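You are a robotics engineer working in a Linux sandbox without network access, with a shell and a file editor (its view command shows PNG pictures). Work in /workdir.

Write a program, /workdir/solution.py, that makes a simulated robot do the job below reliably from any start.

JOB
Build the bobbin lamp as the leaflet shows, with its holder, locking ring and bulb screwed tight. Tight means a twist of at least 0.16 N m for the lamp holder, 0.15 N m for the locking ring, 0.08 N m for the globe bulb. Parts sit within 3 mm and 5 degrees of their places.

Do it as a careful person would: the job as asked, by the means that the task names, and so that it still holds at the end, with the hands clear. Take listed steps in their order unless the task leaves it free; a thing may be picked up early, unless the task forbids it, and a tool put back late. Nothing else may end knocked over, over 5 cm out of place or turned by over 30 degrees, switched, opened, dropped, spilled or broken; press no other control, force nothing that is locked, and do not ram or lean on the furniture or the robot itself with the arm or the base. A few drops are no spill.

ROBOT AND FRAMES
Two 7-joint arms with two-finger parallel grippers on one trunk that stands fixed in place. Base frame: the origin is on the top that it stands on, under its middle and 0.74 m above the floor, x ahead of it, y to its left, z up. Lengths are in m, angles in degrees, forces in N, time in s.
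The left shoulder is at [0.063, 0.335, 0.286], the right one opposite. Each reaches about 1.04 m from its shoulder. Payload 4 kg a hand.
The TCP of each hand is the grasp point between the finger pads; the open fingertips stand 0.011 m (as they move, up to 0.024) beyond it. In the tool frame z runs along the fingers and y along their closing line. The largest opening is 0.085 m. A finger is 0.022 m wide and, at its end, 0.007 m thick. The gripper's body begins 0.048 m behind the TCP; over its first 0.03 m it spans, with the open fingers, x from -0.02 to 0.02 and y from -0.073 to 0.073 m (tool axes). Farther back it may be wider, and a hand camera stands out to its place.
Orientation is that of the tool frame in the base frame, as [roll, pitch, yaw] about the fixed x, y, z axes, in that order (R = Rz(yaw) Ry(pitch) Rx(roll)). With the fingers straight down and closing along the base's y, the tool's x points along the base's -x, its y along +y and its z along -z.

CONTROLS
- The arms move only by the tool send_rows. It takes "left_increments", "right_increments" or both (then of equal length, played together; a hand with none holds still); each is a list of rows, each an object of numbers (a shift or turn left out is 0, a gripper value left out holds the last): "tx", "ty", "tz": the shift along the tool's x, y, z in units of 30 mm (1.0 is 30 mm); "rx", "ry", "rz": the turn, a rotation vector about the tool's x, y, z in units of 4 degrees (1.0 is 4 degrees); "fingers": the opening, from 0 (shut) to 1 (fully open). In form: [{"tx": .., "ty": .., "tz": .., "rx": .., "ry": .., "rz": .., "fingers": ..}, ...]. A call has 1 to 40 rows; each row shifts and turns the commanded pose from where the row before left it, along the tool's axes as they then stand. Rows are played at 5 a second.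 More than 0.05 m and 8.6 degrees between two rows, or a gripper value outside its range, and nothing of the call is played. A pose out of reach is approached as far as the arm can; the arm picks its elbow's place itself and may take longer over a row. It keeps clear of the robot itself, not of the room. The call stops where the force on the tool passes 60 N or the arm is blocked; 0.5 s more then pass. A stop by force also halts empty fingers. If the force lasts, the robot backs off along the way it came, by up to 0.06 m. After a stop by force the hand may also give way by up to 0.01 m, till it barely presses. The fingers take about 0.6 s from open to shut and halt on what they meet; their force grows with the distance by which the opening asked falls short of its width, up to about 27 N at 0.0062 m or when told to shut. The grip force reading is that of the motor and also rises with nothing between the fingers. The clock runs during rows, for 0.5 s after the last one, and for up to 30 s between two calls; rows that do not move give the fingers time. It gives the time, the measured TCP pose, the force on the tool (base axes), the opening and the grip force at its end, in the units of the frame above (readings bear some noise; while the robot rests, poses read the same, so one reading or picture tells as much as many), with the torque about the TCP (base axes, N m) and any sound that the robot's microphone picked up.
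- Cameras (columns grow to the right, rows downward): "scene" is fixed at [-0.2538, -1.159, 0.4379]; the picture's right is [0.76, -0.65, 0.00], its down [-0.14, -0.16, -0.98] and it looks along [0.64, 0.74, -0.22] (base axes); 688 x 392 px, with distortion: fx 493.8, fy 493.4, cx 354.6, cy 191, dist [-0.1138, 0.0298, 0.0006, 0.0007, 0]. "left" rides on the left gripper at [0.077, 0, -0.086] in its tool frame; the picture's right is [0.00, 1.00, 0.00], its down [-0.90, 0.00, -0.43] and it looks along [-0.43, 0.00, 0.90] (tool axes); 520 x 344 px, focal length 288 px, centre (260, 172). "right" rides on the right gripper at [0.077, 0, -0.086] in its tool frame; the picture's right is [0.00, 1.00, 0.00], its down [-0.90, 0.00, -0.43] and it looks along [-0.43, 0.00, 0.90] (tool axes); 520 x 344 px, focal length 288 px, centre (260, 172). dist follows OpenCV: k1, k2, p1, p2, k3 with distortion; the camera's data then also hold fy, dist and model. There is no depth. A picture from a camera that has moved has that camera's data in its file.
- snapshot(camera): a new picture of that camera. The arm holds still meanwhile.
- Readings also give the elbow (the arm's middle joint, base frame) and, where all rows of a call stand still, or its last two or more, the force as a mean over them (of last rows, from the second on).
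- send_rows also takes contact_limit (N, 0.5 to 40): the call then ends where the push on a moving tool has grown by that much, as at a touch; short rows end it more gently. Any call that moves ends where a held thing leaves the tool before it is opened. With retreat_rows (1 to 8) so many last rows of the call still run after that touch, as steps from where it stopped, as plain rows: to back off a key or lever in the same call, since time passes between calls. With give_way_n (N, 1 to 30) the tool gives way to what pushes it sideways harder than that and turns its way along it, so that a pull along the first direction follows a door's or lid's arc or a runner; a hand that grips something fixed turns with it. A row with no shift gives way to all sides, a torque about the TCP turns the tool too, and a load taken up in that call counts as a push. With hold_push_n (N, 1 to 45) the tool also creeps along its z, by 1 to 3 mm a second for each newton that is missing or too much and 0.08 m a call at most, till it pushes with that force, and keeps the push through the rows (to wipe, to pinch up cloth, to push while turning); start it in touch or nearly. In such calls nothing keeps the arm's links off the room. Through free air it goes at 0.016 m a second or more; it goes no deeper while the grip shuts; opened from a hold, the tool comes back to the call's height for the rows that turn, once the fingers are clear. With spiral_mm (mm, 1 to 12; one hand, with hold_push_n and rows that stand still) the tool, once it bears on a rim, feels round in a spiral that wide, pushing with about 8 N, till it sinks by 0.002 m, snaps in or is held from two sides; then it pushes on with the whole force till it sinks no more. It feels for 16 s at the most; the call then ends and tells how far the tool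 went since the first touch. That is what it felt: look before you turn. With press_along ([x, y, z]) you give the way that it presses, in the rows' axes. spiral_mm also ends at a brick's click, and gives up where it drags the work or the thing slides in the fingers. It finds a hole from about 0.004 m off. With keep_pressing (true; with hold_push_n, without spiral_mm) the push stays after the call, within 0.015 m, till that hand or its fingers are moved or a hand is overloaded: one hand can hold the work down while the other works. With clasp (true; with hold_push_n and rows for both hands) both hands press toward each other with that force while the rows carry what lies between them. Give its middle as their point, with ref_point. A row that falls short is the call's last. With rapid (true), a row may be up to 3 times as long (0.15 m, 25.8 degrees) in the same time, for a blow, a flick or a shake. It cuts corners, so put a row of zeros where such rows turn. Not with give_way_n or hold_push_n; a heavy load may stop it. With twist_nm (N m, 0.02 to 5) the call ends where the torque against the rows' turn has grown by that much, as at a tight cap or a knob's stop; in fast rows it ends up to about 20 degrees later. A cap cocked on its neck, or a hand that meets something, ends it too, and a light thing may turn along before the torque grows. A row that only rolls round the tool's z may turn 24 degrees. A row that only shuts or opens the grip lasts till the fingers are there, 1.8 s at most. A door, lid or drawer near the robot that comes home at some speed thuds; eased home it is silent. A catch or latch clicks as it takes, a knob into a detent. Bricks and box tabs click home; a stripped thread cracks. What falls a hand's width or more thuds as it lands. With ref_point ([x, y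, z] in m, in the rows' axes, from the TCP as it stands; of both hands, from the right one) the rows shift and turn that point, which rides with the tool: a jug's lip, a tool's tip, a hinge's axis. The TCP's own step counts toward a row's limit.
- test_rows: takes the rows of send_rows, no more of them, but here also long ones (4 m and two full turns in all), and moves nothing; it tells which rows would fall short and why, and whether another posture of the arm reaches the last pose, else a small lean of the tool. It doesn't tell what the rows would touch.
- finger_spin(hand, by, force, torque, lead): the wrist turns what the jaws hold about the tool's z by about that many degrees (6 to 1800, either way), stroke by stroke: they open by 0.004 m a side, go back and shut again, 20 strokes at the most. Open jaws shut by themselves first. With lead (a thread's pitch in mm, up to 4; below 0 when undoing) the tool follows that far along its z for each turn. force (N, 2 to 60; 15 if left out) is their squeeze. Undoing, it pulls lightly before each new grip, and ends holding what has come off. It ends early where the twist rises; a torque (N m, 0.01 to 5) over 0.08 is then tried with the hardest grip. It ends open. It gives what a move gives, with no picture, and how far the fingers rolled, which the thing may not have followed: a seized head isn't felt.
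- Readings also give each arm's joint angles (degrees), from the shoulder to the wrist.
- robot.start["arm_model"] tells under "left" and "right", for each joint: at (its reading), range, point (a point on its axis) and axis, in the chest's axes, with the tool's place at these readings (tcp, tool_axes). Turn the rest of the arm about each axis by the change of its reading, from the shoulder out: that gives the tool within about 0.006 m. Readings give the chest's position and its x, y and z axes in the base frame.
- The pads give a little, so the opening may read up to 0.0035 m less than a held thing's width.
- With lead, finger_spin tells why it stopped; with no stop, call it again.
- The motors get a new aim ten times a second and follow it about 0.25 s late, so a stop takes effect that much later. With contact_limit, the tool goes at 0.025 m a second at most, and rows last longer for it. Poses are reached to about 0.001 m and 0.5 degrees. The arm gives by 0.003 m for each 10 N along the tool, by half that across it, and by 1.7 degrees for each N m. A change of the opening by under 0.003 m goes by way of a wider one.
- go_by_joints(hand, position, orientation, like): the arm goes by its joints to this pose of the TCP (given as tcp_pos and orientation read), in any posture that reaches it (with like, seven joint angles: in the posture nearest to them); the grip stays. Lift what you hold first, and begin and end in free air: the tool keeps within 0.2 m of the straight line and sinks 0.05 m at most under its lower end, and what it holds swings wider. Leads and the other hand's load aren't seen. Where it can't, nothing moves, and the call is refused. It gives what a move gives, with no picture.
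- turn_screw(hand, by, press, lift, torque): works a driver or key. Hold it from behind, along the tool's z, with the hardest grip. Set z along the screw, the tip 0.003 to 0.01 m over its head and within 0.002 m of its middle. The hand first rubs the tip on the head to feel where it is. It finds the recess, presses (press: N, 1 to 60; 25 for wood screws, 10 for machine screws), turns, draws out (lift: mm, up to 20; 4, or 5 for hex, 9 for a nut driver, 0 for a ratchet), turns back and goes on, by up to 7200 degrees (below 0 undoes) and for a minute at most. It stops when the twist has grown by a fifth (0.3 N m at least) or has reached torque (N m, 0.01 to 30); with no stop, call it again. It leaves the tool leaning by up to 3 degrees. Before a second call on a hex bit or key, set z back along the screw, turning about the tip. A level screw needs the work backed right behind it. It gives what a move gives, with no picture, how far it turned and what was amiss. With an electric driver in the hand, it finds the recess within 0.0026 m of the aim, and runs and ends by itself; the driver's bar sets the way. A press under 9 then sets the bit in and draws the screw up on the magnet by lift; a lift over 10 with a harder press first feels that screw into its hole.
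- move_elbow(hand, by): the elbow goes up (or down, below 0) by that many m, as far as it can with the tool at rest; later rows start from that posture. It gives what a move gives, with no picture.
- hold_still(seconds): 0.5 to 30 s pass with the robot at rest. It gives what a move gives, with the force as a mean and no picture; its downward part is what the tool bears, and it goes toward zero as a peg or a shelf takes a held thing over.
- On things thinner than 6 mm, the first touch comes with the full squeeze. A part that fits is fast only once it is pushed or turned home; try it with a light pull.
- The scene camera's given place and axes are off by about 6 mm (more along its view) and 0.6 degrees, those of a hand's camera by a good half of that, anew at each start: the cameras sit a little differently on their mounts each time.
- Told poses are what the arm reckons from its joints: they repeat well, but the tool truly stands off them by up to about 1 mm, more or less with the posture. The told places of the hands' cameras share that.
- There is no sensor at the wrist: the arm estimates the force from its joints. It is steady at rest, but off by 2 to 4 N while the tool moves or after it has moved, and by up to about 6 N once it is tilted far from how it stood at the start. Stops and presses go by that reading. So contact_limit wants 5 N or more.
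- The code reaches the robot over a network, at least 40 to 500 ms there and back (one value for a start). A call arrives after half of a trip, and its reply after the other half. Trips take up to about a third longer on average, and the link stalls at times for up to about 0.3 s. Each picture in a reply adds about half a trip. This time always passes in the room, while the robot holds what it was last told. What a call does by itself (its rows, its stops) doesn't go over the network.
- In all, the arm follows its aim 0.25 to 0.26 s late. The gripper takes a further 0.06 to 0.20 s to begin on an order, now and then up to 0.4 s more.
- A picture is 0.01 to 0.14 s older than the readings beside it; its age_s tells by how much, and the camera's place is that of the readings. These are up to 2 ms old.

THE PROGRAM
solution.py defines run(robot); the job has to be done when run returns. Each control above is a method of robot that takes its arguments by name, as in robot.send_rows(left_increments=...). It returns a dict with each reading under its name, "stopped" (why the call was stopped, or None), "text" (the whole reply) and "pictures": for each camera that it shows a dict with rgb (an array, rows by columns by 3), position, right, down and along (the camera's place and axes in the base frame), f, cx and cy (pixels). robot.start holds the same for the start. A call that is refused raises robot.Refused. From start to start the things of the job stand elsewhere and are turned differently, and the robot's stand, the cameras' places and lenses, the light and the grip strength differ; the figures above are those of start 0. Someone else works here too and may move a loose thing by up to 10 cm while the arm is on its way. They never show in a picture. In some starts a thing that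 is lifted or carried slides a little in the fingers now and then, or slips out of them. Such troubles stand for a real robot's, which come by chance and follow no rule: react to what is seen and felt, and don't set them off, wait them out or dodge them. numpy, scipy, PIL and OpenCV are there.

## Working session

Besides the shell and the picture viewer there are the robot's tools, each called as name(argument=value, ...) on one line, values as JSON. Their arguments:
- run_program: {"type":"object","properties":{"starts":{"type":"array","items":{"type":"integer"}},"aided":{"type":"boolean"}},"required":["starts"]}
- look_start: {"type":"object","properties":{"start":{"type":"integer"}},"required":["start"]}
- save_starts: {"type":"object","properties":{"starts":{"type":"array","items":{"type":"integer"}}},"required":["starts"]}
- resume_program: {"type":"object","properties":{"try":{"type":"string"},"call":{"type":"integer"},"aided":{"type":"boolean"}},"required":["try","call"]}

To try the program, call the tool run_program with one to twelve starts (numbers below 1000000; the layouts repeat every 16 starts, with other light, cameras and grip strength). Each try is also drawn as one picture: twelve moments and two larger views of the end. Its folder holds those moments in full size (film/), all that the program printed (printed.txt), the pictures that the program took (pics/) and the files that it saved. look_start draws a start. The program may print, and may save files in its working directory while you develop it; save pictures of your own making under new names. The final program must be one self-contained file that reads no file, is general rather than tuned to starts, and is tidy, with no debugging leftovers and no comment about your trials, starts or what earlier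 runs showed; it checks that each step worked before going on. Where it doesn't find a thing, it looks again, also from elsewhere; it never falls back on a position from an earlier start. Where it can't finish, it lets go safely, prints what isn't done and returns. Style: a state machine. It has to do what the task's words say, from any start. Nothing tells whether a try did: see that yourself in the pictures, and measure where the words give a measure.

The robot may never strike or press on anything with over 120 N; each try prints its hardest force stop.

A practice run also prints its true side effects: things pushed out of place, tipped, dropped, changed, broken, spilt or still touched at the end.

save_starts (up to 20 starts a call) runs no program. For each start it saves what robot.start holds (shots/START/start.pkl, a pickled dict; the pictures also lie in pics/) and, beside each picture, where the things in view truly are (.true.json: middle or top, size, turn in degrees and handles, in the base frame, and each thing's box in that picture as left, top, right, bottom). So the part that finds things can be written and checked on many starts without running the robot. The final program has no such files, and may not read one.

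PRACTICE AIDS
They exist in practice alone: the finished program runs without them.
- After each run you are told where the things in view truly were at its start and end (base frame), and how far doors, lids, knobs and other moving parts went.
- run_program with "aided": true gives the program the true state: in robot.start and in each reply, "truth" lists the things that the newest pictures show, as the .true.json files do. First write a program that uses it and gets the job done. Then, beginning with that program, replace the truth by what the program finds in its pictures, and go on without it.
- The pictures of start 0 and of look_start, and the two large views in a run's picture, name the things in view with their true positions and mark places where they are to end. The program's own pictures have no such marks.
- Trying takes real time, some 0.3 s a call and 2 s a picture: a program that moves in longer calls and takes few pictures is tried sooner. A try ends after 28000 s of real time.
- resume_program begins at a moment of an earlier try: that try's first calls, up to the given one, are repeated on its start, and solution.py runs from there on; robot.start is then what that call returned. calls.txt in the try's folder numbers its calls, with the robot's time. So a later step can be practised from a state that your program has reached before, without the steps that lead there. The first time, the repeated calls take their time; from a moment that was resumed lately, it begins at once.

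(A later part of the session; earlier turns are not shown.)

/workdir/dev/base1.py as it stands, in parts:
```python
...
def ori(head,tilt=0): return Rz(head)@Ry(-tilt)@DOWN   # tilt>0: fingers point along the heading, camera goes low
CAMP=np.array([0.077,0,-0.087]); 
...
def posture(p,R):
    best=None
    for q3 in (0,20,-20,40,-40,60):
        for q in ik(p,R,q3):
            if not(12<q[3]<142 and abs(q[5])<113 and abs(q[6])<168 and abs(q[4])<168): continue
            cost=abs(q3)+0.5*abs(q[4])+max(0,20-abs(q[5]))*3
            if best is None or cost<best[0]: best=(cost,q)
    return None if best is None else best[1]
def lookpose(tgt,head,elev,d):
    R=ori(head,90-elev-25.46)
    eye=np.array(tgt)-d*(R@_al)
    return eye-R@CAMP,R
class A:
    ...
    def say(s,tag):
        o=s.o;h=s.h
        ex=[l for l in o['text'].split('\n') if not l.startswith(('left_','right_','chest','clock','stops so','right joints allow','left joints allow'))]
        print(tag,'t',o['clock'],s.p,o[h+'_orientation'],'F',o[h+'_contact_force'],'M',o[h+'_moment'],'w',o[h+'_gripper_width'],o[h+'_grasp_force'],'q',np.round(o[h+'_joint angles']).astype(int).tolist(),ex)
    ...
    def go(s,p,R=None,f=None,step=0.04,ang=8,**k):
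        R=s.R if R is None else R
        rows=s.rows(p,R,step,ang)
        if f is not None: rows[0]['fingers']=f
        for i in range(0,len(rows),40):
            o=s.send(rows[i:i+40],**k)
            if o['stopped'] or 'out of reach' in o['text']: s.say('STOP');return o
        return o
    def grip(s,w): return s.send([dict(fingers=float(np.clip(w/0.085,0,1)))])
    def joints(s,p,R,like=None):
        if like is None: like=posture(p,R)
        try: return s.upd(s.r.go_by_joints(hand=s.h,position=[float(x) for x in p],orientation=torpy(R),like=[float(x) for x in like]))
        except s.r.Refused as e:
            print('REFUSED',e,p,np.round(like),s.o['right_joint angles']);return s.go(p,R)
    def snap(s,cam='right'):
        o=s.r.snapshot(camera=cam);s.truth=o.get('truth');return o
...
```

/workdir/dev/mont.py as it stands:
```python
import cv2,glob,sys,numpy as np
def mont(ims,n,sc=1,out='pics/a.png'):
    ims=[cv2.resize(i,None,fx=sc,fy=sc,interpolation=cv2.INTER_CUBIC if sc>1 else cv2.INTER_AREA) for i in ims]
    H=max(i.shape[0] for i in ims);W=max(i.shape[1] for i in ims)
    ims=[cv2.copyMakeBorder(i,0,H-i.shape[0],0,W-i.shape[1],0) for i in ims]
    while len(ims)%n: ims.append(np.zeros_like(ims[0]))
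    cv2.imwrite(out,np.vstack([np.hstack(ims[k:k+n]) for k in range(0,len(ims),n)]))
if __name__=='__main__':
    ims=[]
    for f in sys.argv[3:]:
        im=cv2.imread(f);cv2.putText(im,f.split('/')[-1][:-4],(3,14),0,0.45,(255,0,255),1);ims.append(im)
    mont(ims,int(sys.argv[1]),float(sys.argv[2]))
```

```bash
cd /workdir && python dev/mont.py 3 1 runs/017_start16/pics/00[579]_right.png runs/017_start16/pics/01*_right.png runs/017_start16/pics/020_right.png runs/017_start16/pics/000_scene.png && python - <<'E'
import pickle
d=pickle.load(open('runs/017_start16/data.pkl','rb'))
for e in d:
    print(e['tag'],{k:v for k,v in e['pic'].items() if k!='rgb'})
for t in d[1]['truth']: print(t)
print(d[1]['o']['text'])
E
```

```text
s0 {'position': array([ 0.4201, -0.1707,  0.4295]), 'right': array([-0.002, -1.   ,  0.001]), 'down': array([-0.901 ,  0.0022,  0.4339]), 'along': array([-4.339e-01, -1.000e-04, -9.009e-01]), 'f': 288.0, 'cx': 260.0, 'cy': 172.0, 'age_s': 0.038}
s1 {'position': array([ 0.5604, -0.1512,  0.4496]), 'right': array([-1.e-04, -1.e+00, -2.e-03]), 'down': array([-9.827e-01, -2.000e-04,  1.852e-01]), 'along': array([-0.1852,  0.002 , -0.9827]), 'f': 288.0, 'cx': 260.0, 'cy': 172.0, 'age_s': 0.028}
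s2 {'position': array([ 0.731 , -0.1709,  0.4292]), 'right': array([ 3.2e-03, -1.0e+00,  2.0e-04]), 'down': array([-0.9874, -0.0031, -0.1582]), 'along': array([ 1.582e-01,  4.000e-04, -9.874e-01]), 'f': 288.0, 'cx': 260.0, 'cy': 172.0, 'age_s': 0.046}
s3 {'position': array([ 0.5802, -0.2211,  0.4602]), 'right': array([-0.9396, -0.3422,  0.0026]), 'down': array([-0.3413,  0.9367, -0.0787]), 'along': array([ 0.0245, -0.0749, -0.9969]), 'f': 288.0, 'cx': 260.0, 'cy': 172.0, 'age_s': 0.048}
rod110 {'position': array([ 0.6066, -0.2232,  0.3324]), 'right': array([-0.9385, -0.3452,  0.0014]), 'down': array([-0.3113,  0.848 ,  0.4289]), 'along': array([-0.1493,  0.402 , -0.9034]), 'f': 288.0, 'cx': 260.0, 'cy': 172.0, 'age_s': 0.031}
rod200 {'position': array([ 0.6525, -0.125 ,  0.3318]), 'right': array([ 0.338 , -0.9411,  0.0021]), 'down': array([-0.8493, -0.3042,  0.4314]), 'along': array([-0.4053, -0.1476, -0.9022]), 'f': 288.0, 'cx': 260.0, 'cy': 172.0, 'age_s': 0.039}
rod290 {'position': array([ 0.5538, -0.0793,  0.3318]), 'right': array([0.94  , 0.3412, 0.0012]), 'down': array([ 0.3075, -0.8485,  0.4307]), 'along': array([ 0.148 , -0.4045, -0.9025]), 'f': 288.0, 'cx': 260.0, 'cy': 172.0, 'age_s': 0.024}
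{'name': 'wooden bobbin', 'centre': [0.533, -0.025, 0.02], 'size': [0.052, 0.052, 0.02], 'yaw': 65.0, 'tilt': 35, 'foot_top_z': [-0.007, 0.048]}
{'name': 'brass spacer', 'centre': [0.45, -0.276, 0.024], 'size': [0.027, 0.027, 0.008], 'yaw': 0.0, 'tilt': 0, 'foot_top_z': [0.02, 0.028]}
{'name': 'wooden bobbin', 'centre': [0.28, -0.048, 0.022], 'size': [0.048, 0.048, 0.02], 'yaw': 160.0, 'tilt': 0, 'foot_top_z': [0.012, 0.032]}
{'name': 'brass spacer', 'centre': [0.39, -0.276, 0.024], 'size': [0.027, 0.027, 0.008], 'yaw': 0.0, 'tilt': 0, 'foot_top_z': [0.02, 0.028]}
{'name': 'wooden bobbin', 'centre': [0.366, -0.133, 0.022], 'size': [0.044, 0.044, 0.02], 'yaw': 138.0, 'tilt': 0, 'foot_top_z': [0.012, 0.032]}
{'name': 'brass spacer', 'centre': [0.33, -0.276, 0.024], 'size': [0.027, 0.027, 0.008], 'yaw': 0.0, 'tilt': 0, 'foot_top_z': [0.02, 0.028]}
{'name': 'wooden bobbin', 'centre': [0.646, -0.29, 0.022], 'size': [0.041, 0.041, 0.02], 'yaw': -61.0, 'tilt': 0, 'foot_top_z': [0.012, 0.032]}
{'name': 'brass spacer', 'centre': [0.27, -0.276, 0.024], 'size': [0.027, 0.027, 0.008], 'yaw': 0.0, 'tilt': 0, 'foot_top_z': [0.02, 0.028]}
{'name': 'wooden bobbin', 'centre': [0.391, -0.022, 0.017], 'size': [0.037, 0.037, 0.02], 'yaw': -178.0, 'tilt': 53, 'foot_top_z': [-0.003, 0.038]}
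{'name': 'neck collar', 'centre': [0.483, -0.368, 0.006], 'size': [0.021, 0.021, 0.012], 'yaw': 142.0, 'tilt': 0, 'foot_top_z': [0.0, 0.012]}
{'name': 'leaf shade', 'centre': [0.943, -0.081, 0.06], 'size': [0.17, 0.17, 0.101], 'yaw': -38.0, 'tilt': 5, 'foot_top_z': [0.001, 0.119]}
{'name': 'lamp holder', 'centre': [0.911, -0.246, 0.041], 'size': [0.038, 0.038, 0.058], 'yaw': 13.0, 'tilt': 0, 'foot_top_z': [0.012, 0.07]}
{'name': 'locking ring', 'centre': [0.515, -0.299, 0.018], 'size': [0.042, 0.042, 0.012], 'yaw': 39.0, 'tilt': 0, 'foot_top_z': [0.012, 0.024]}
{'name': 'globe bulb', 'centre': [0.624, -0.046, 0.05], 'size': [0.045, 0.042, 0.075], 'yaw': 7.0, 'tilt': 0, 'foot_top_z': [0.012, 0.087]}
{'name': 'lamp plinth', 'centre': [0.58, -0.151, 0.103], 'size': [0.12, 0.12, 0.182], 'yaw': 0.0, 'tilt': 0, 'foot_top_z': [0.012, 0.194]}
{'name': 'lamp board', 'centre': [0.58, -0.181, 0.015], 'size': [0.8, 0.3, 0.03], 'yaw': 0.0, 'tilt': 0, 'foot_top_z': [0.0, 0.03]}
clock: 11.9
left_tcp_pos: [0.3698, 0.25, 0.4503]
left_orientation: [-179.9, -0.1, -150.2]
left_contact_force: [0.3, -0.1, 0.1]
left_moment: [0.09, -0.02, -0.02]
left_gripper_width: 0.0852
left_grasp_force: 0.1
left_joint angles: [3.4, 1.7, -11.2, 78.5, 0.2, 99.8, 135.7]
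left_elbow: [0.072, 0.3349, 0.7061]
right_tcp_pos: [0.5084, -0.1501, 0.3458]
right_orientation: [-179.9, -14.9, -0.1]
right_contact_force: [-0.2, 0.1, 0.1]
right_moment: [0.12, -0.11, 0.05]
right_gripper_width: 0.0852
right_grasp_force: 0.1
right_joint angles: [26.7, 13.6, 1.3, 85.5, 6.5, 67.5, -27.4]
right_elbow: [0.151, -0.29, 0.695]
chest position: [0.0, 0.0, 0.286]
chest axes: [[1.0, 0.0, 0.0], [0.0, 1.0, 0.0], [0.0, 0.0, 1.0]]
```

View /workdir/pics/a.png

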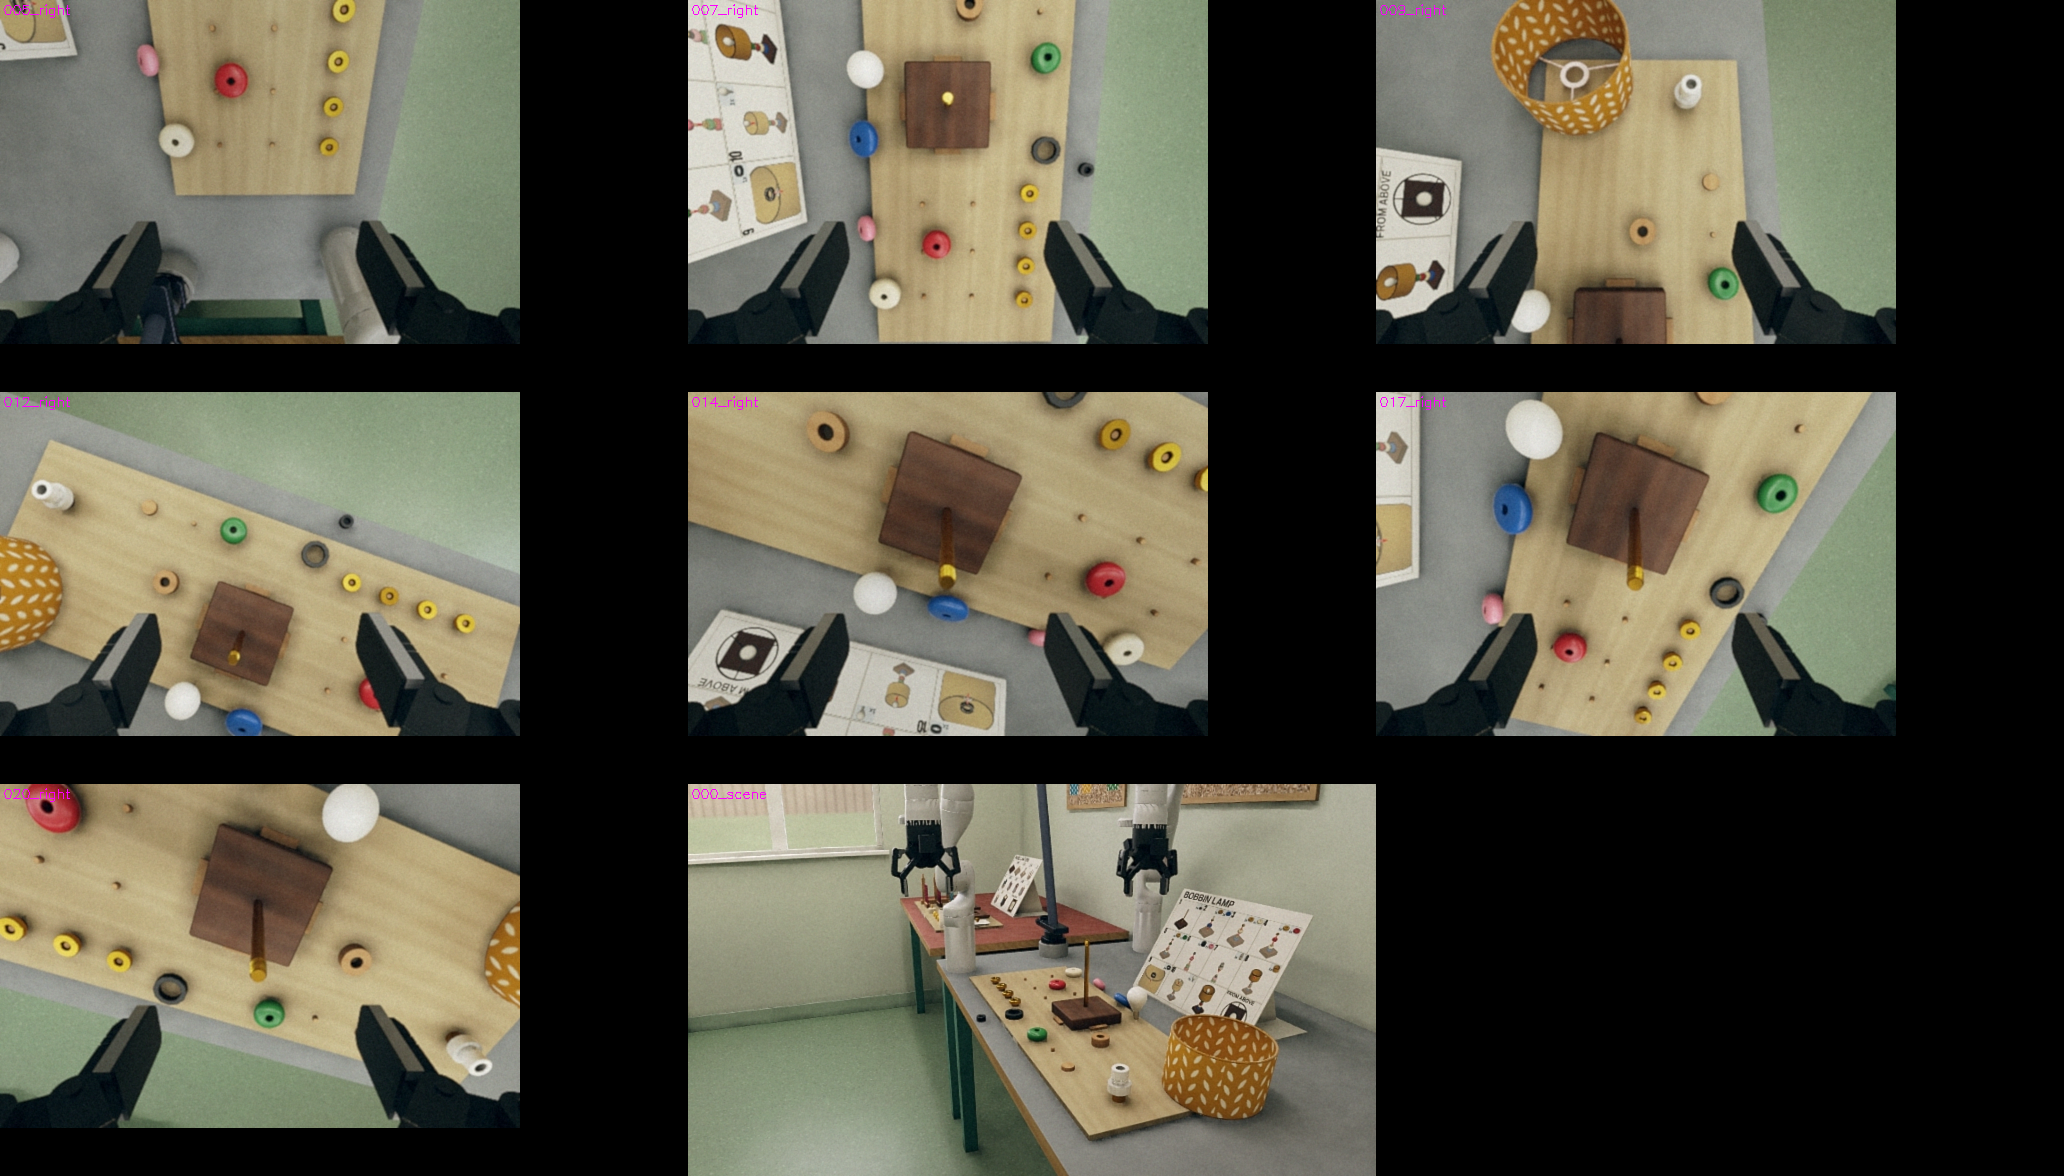

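```bash
cd /workdir && python - <<'E'
import pickle,cv2,sys
sys.path.insert(0,'dev')
from mont import mont
ims=[]
for s in (17,18,19,22):
    d=pickle.load(open(f'runs/017_start{s}/data.pkl','rb'))
    for k in (0,1,2,5): ims.append(d[k]['pic']['rgb'][...,::-1].copy())
mont(ims,4,1,'pics/a.png')
ims=[]
for s in (23,25,29):
    d=pickle.load(open(f'runs/017_start{s}/data.pkl','rb'))
    for k in (0,1,2,5): ims.append(d[k]['pic']['rgb'][...,::-1].copy())
mont(ims,4,1,'pics/b.png')
E
```

```text
(no output)
```

View /workdir/pics/a.png

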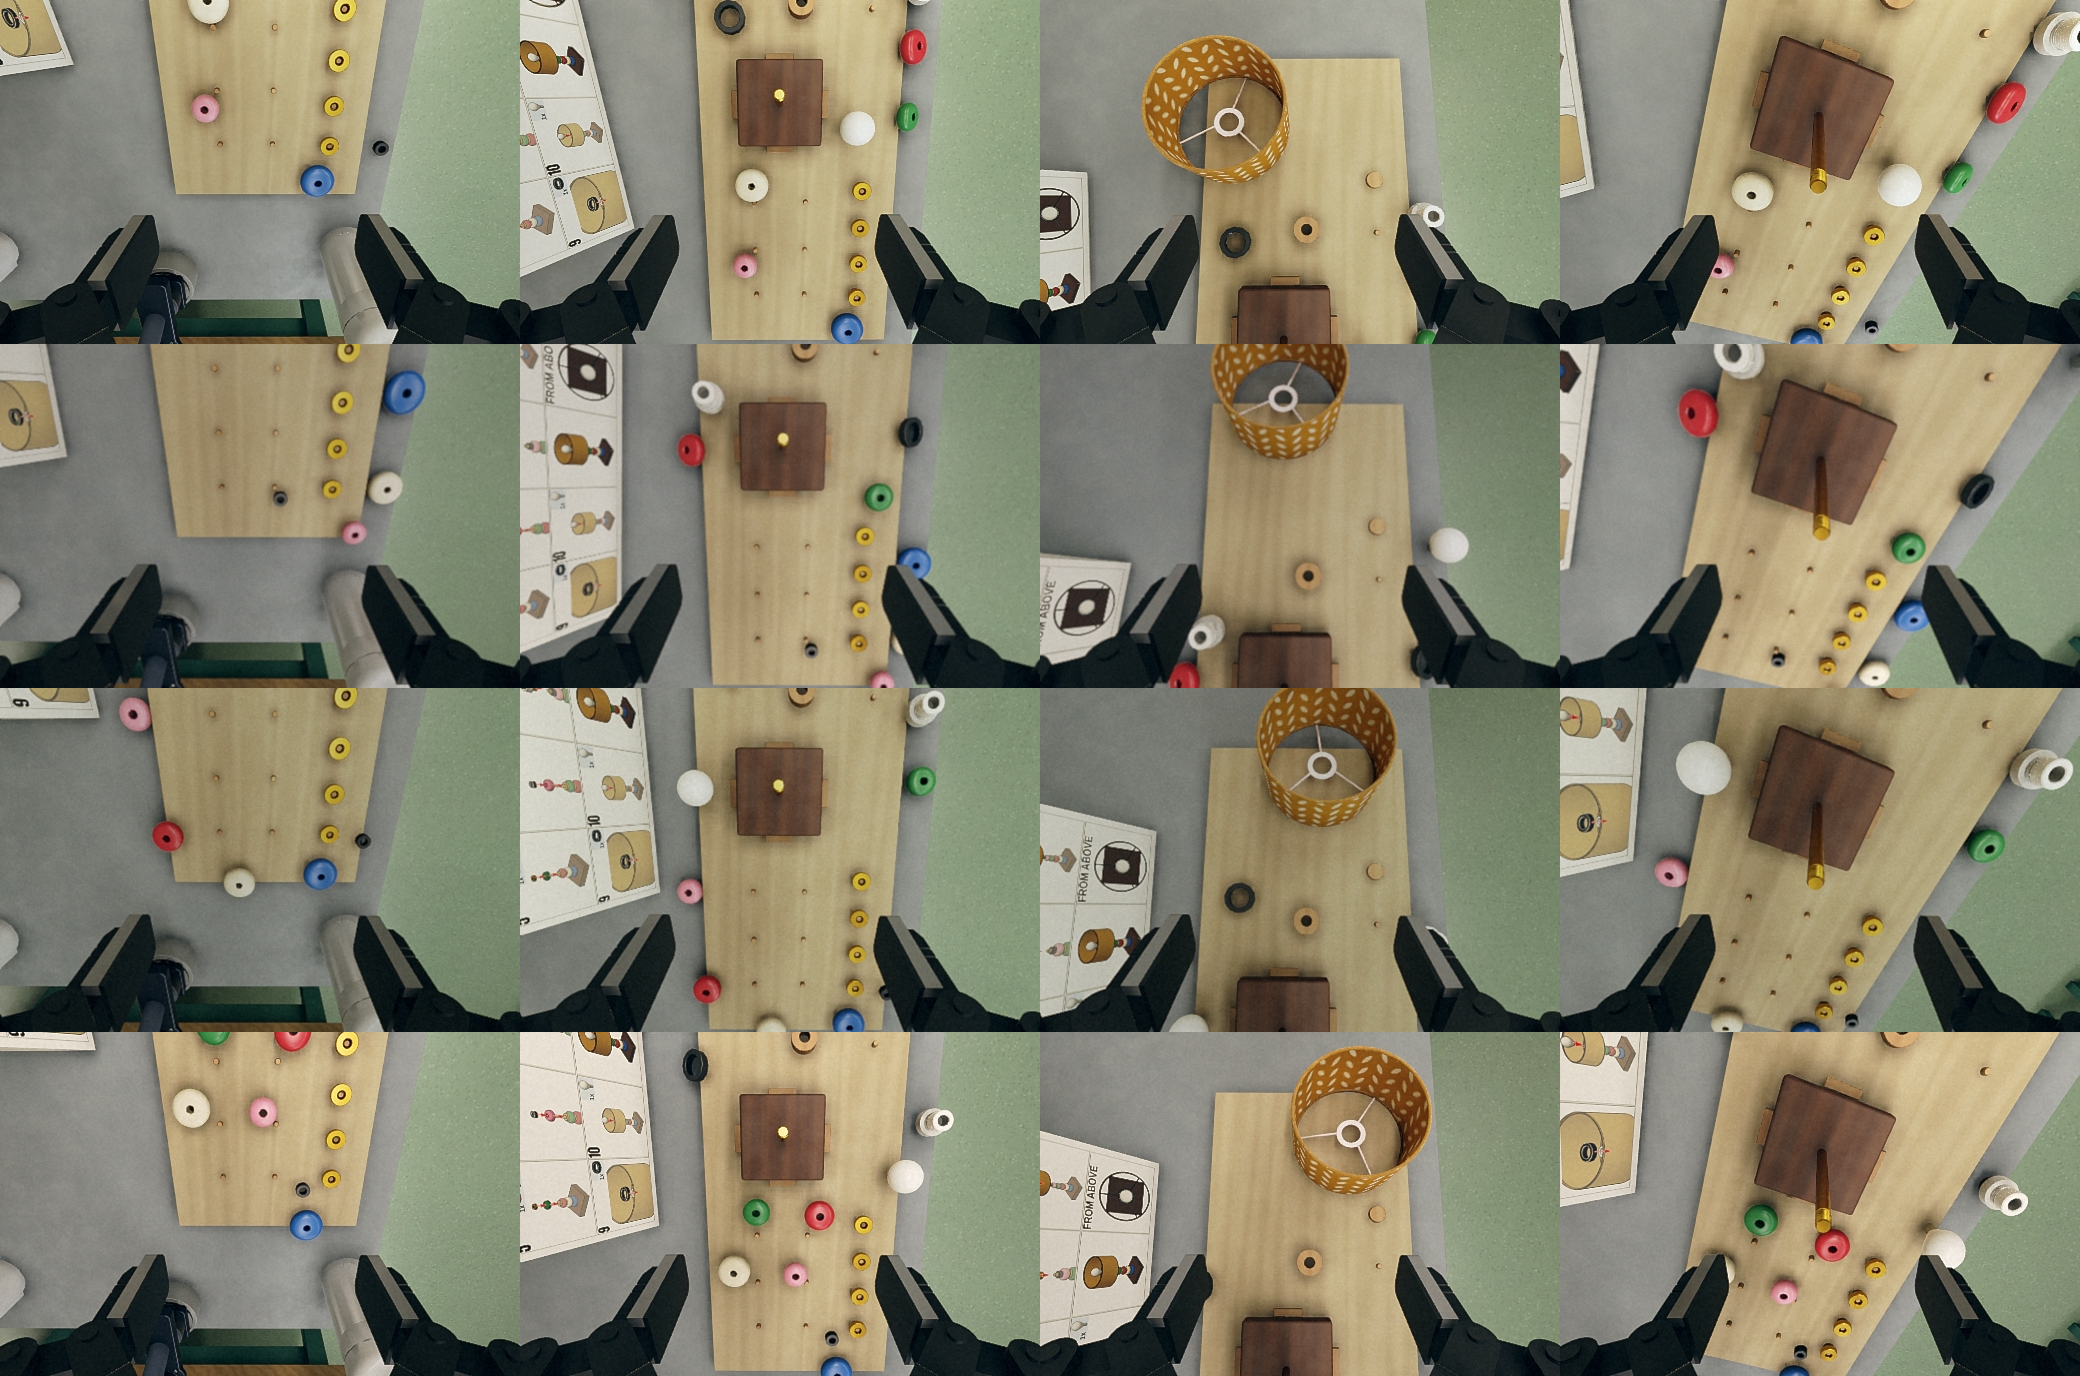

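View /workdir/pics/b.png

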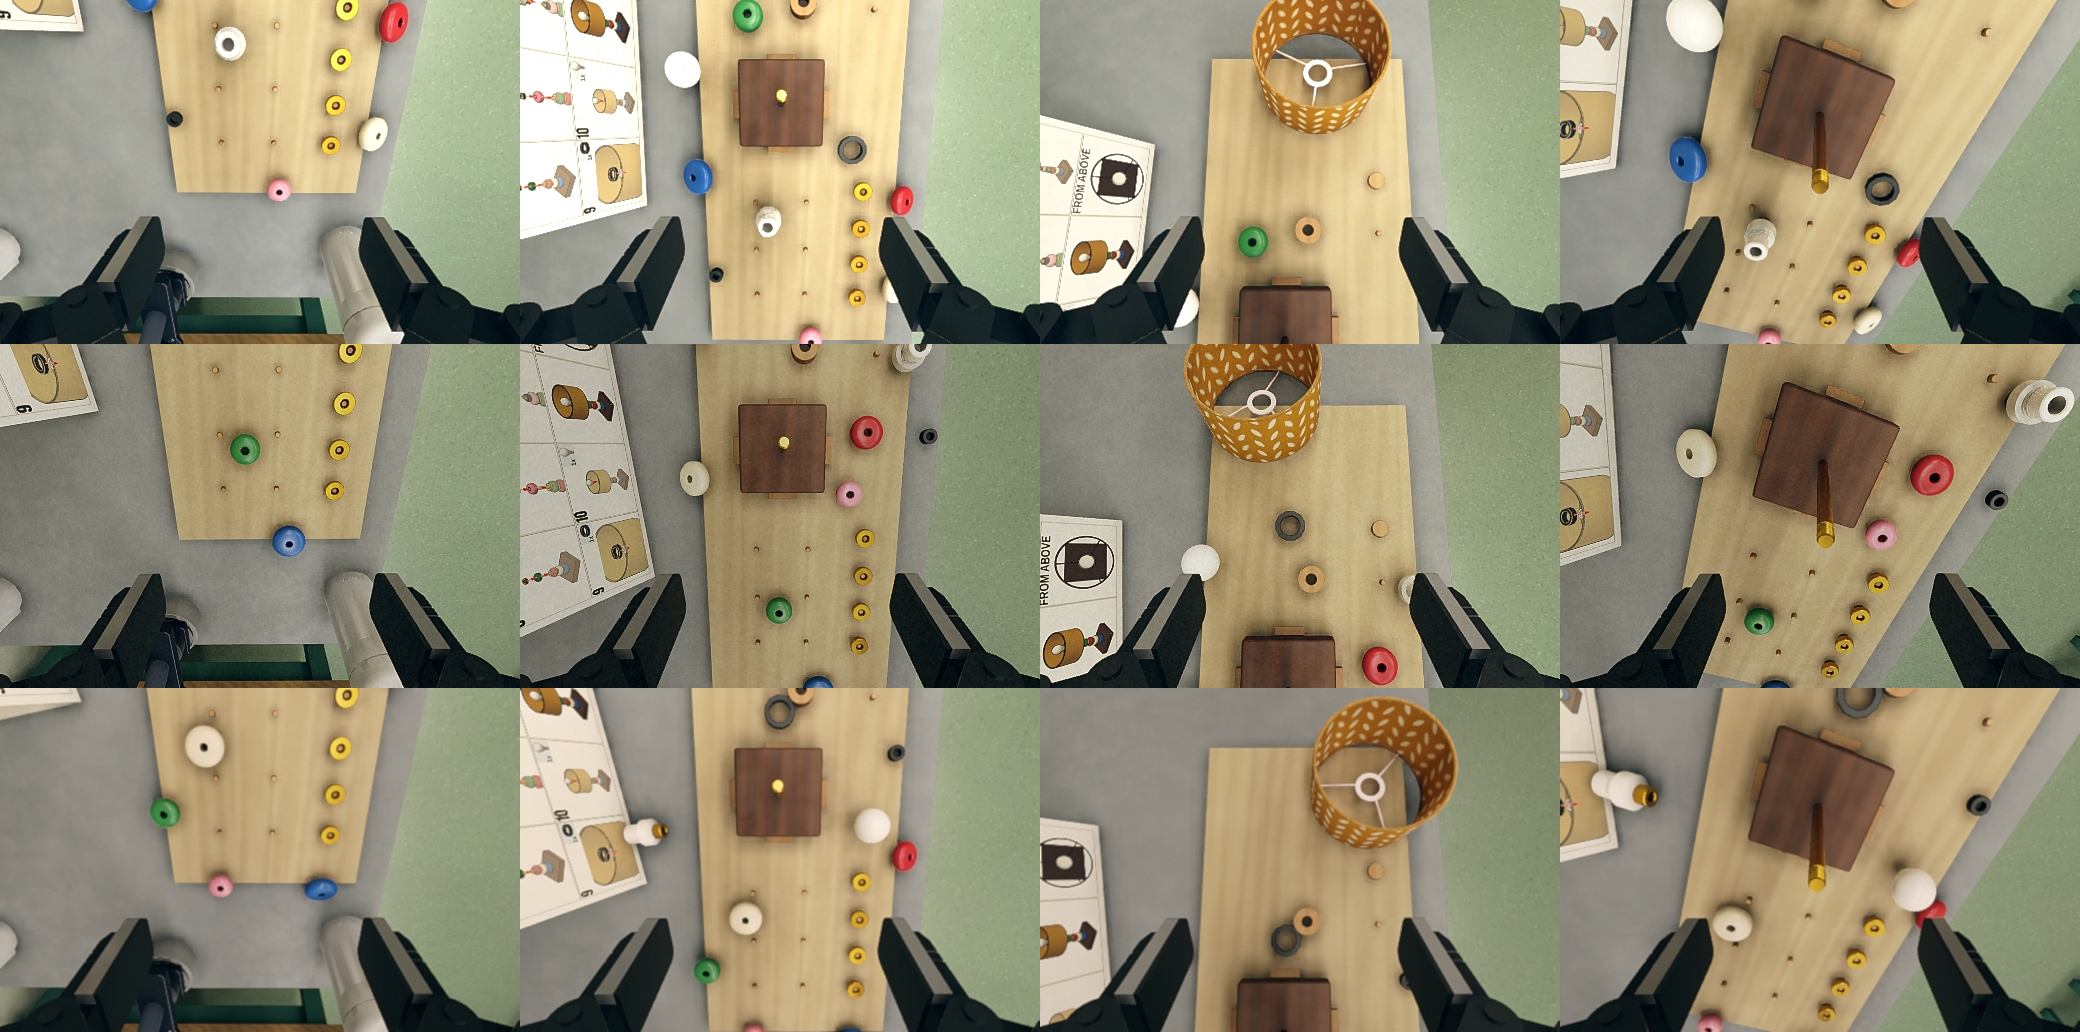

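```bash
cd /workdir && ls runs/005_start5/pics/*right.png | wc -l; ls runs/005_start5/pics/*right.png | tr '\n' ' '; python dev/mont.py 4 1 $(ls runs/005_start5/pics/*right.png | head -16)
```

```text
10
runs/005_start5/pics/000_right.png runs/005_start5/pics/006_right.png runs/005_start5/pics/008_right.png runs/005_start5/pics/013_right.png runs/005_start5/pics/018_right.png runs/005_start5/pics/021_right.png runs/005_start5/pics/026_right.png runs/005_start5/pics/028_right.png runs/005_start5/pics/033_right.png runs/005_start5/pics/038_right.png 
```

View /workdir/pics/a.png

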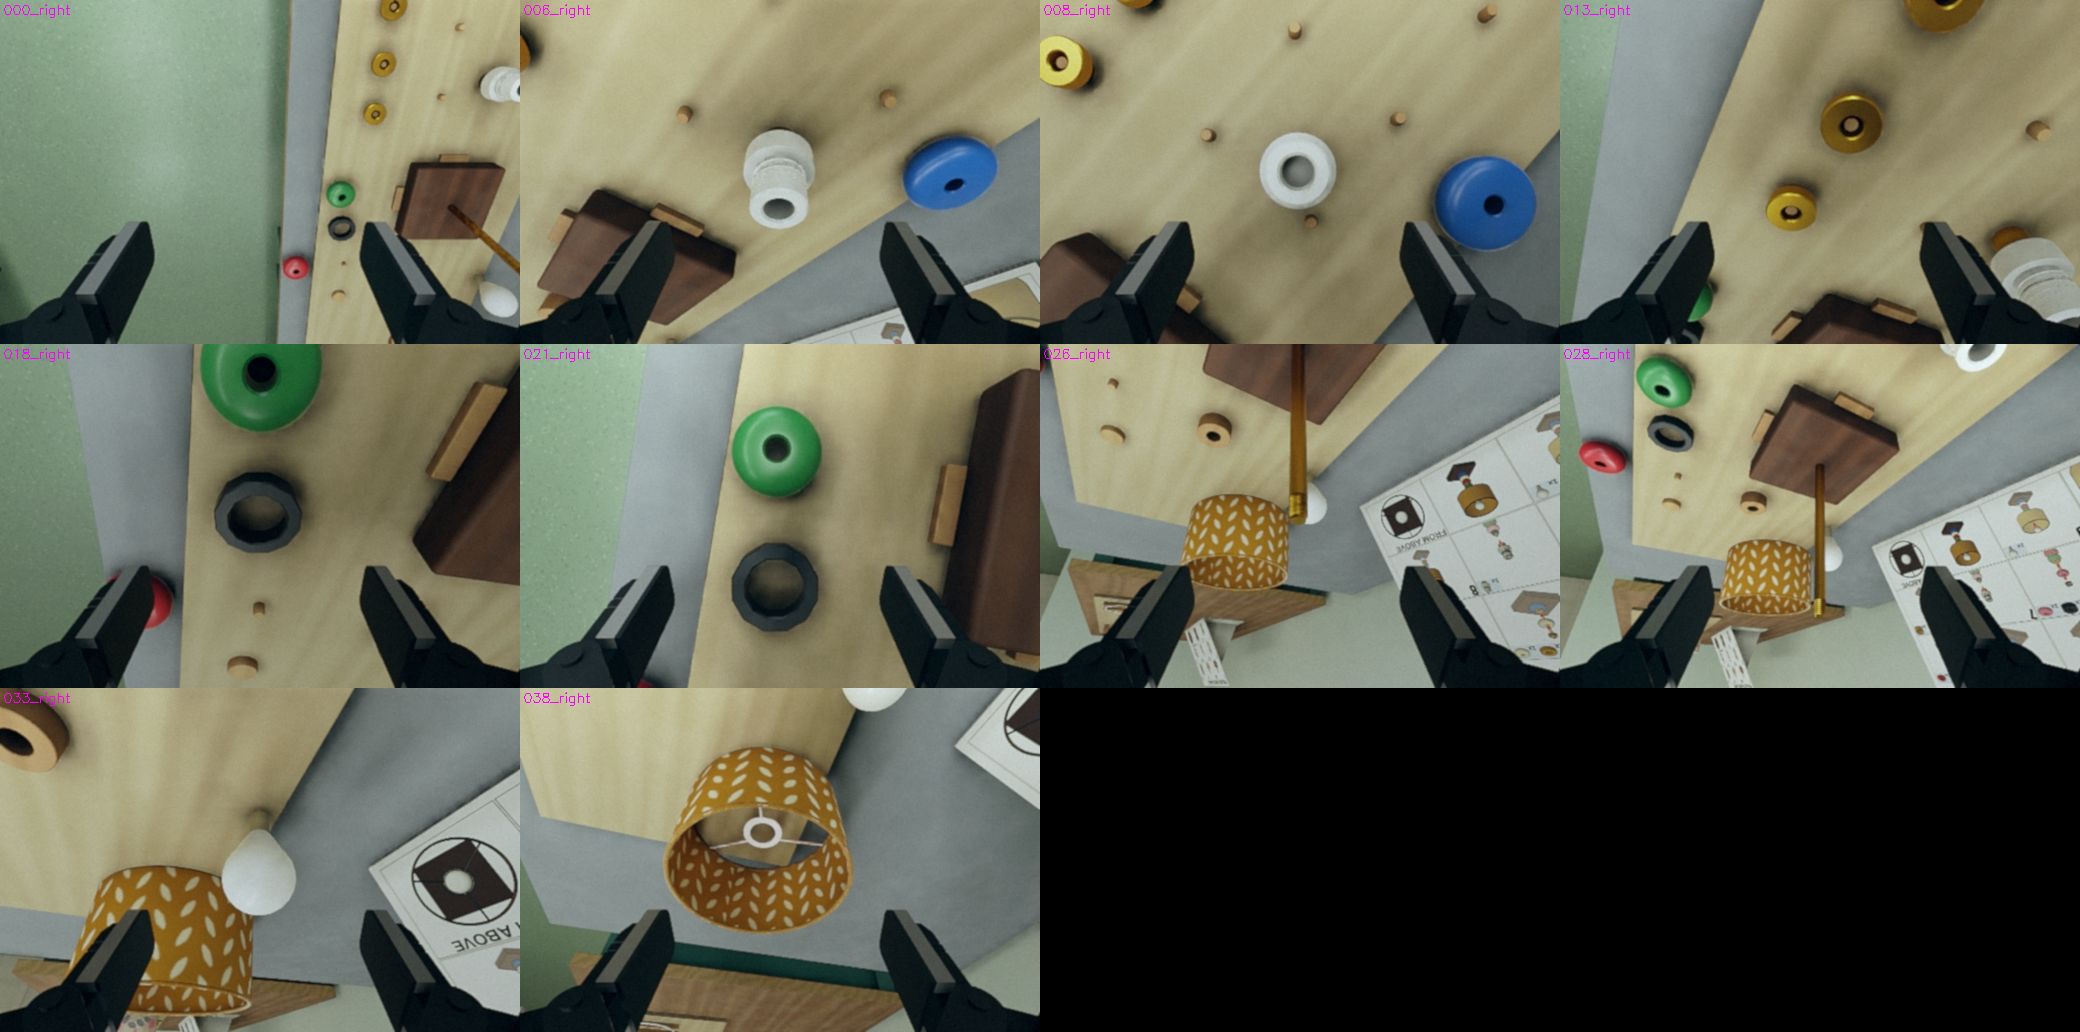

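```bash
cd /workdir && cat dev/base1.py > solution.py && cat >> solution.py <<'E'
def run(robot):
    L=A(robot,'left');R=A(robot,'right');data=[]
    L.go([0.37,0.25,0.45],ori(30))
    def shot(tag,cam='right'):
        o=R.snap(cam);data.append(dict(tag=tag,pic=o['pictures'][cam],o={k:v for k,v in R.o.items() if k not in('pictures','truth')},truth=R.truth))
    def cam(eye,head,tilt):
        Q=ori(head,tilt);R.joints(np.array(eye)-Q@CAMP,Q)
    R.go([R.p[0],R.p[1],0.34])
    cam([0.42,-0.17,0.43],180,0);shot('s0')
    cam([0.56,-0.15,0.45],180,-15);shot('s1')
    cam([0.73,-0.17,0.43],180,-35);shot('s2')
    cam([0.58,-0.22,0.46],110,-30);shot('s3')
    for h in(110,200,290):
        R.joints([0.58,-0.151,0.245],ori(h));shot('rod%d'%h)
    ts=[t for t in robot.start['truth'] if 0.36<t['centre'][0]<0.85 and t['centre'][1]<-0.27 and 'shade' not in t['name']]
    ts=[t for t in ts if 'spacer' not in t['name'] or t['centre'][0]>0.44]
    R.joints([0.55,-0.5,0.3],ori(75,30))
    for t in sorted(ts,key=lambda t:-t['centre'][0]):
        c=np.array(t['centre']);done=False
        for d in (0.17,):
            for head in (75,60,45):
                p,Q=lookpose(c,head,2,d)
                if posture(p,Q) is not None and posture(p+[0,-0.03,0.1],Q) is not None and (p+Q@CAMP)[1]<-0.42:
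                    R.joints(p+[0,-0.03,0.1],Q);R.go(p,Q,step=0.02);shot(t['name']);R.go(p+[0,-0.03,0.1],Q);done=True;break
        print(t['name'],c,done)
    R.joints([0.55,-0.4,0.33],ori(180));R.go([0.50,-0.13,0.36],ori(180))
    p,Q=lookpose([0.5,-0.13,0.44],-90,2,0.30);L.go(p,Q);L.say('left');shot('hand85','left')
    R.grip(0.04);shot('hand40','left');R.go(R.p,ori(270));shot('hand40b','left');R.grip(0.085);shot('hand85b','left');R.grip(0.06);shot('hand60b','left');R.grip(0.02);shot('hand20b','left')
    pickle.dump(data,open('data.pkl','wb'))
E
```

```text
(no output)
```

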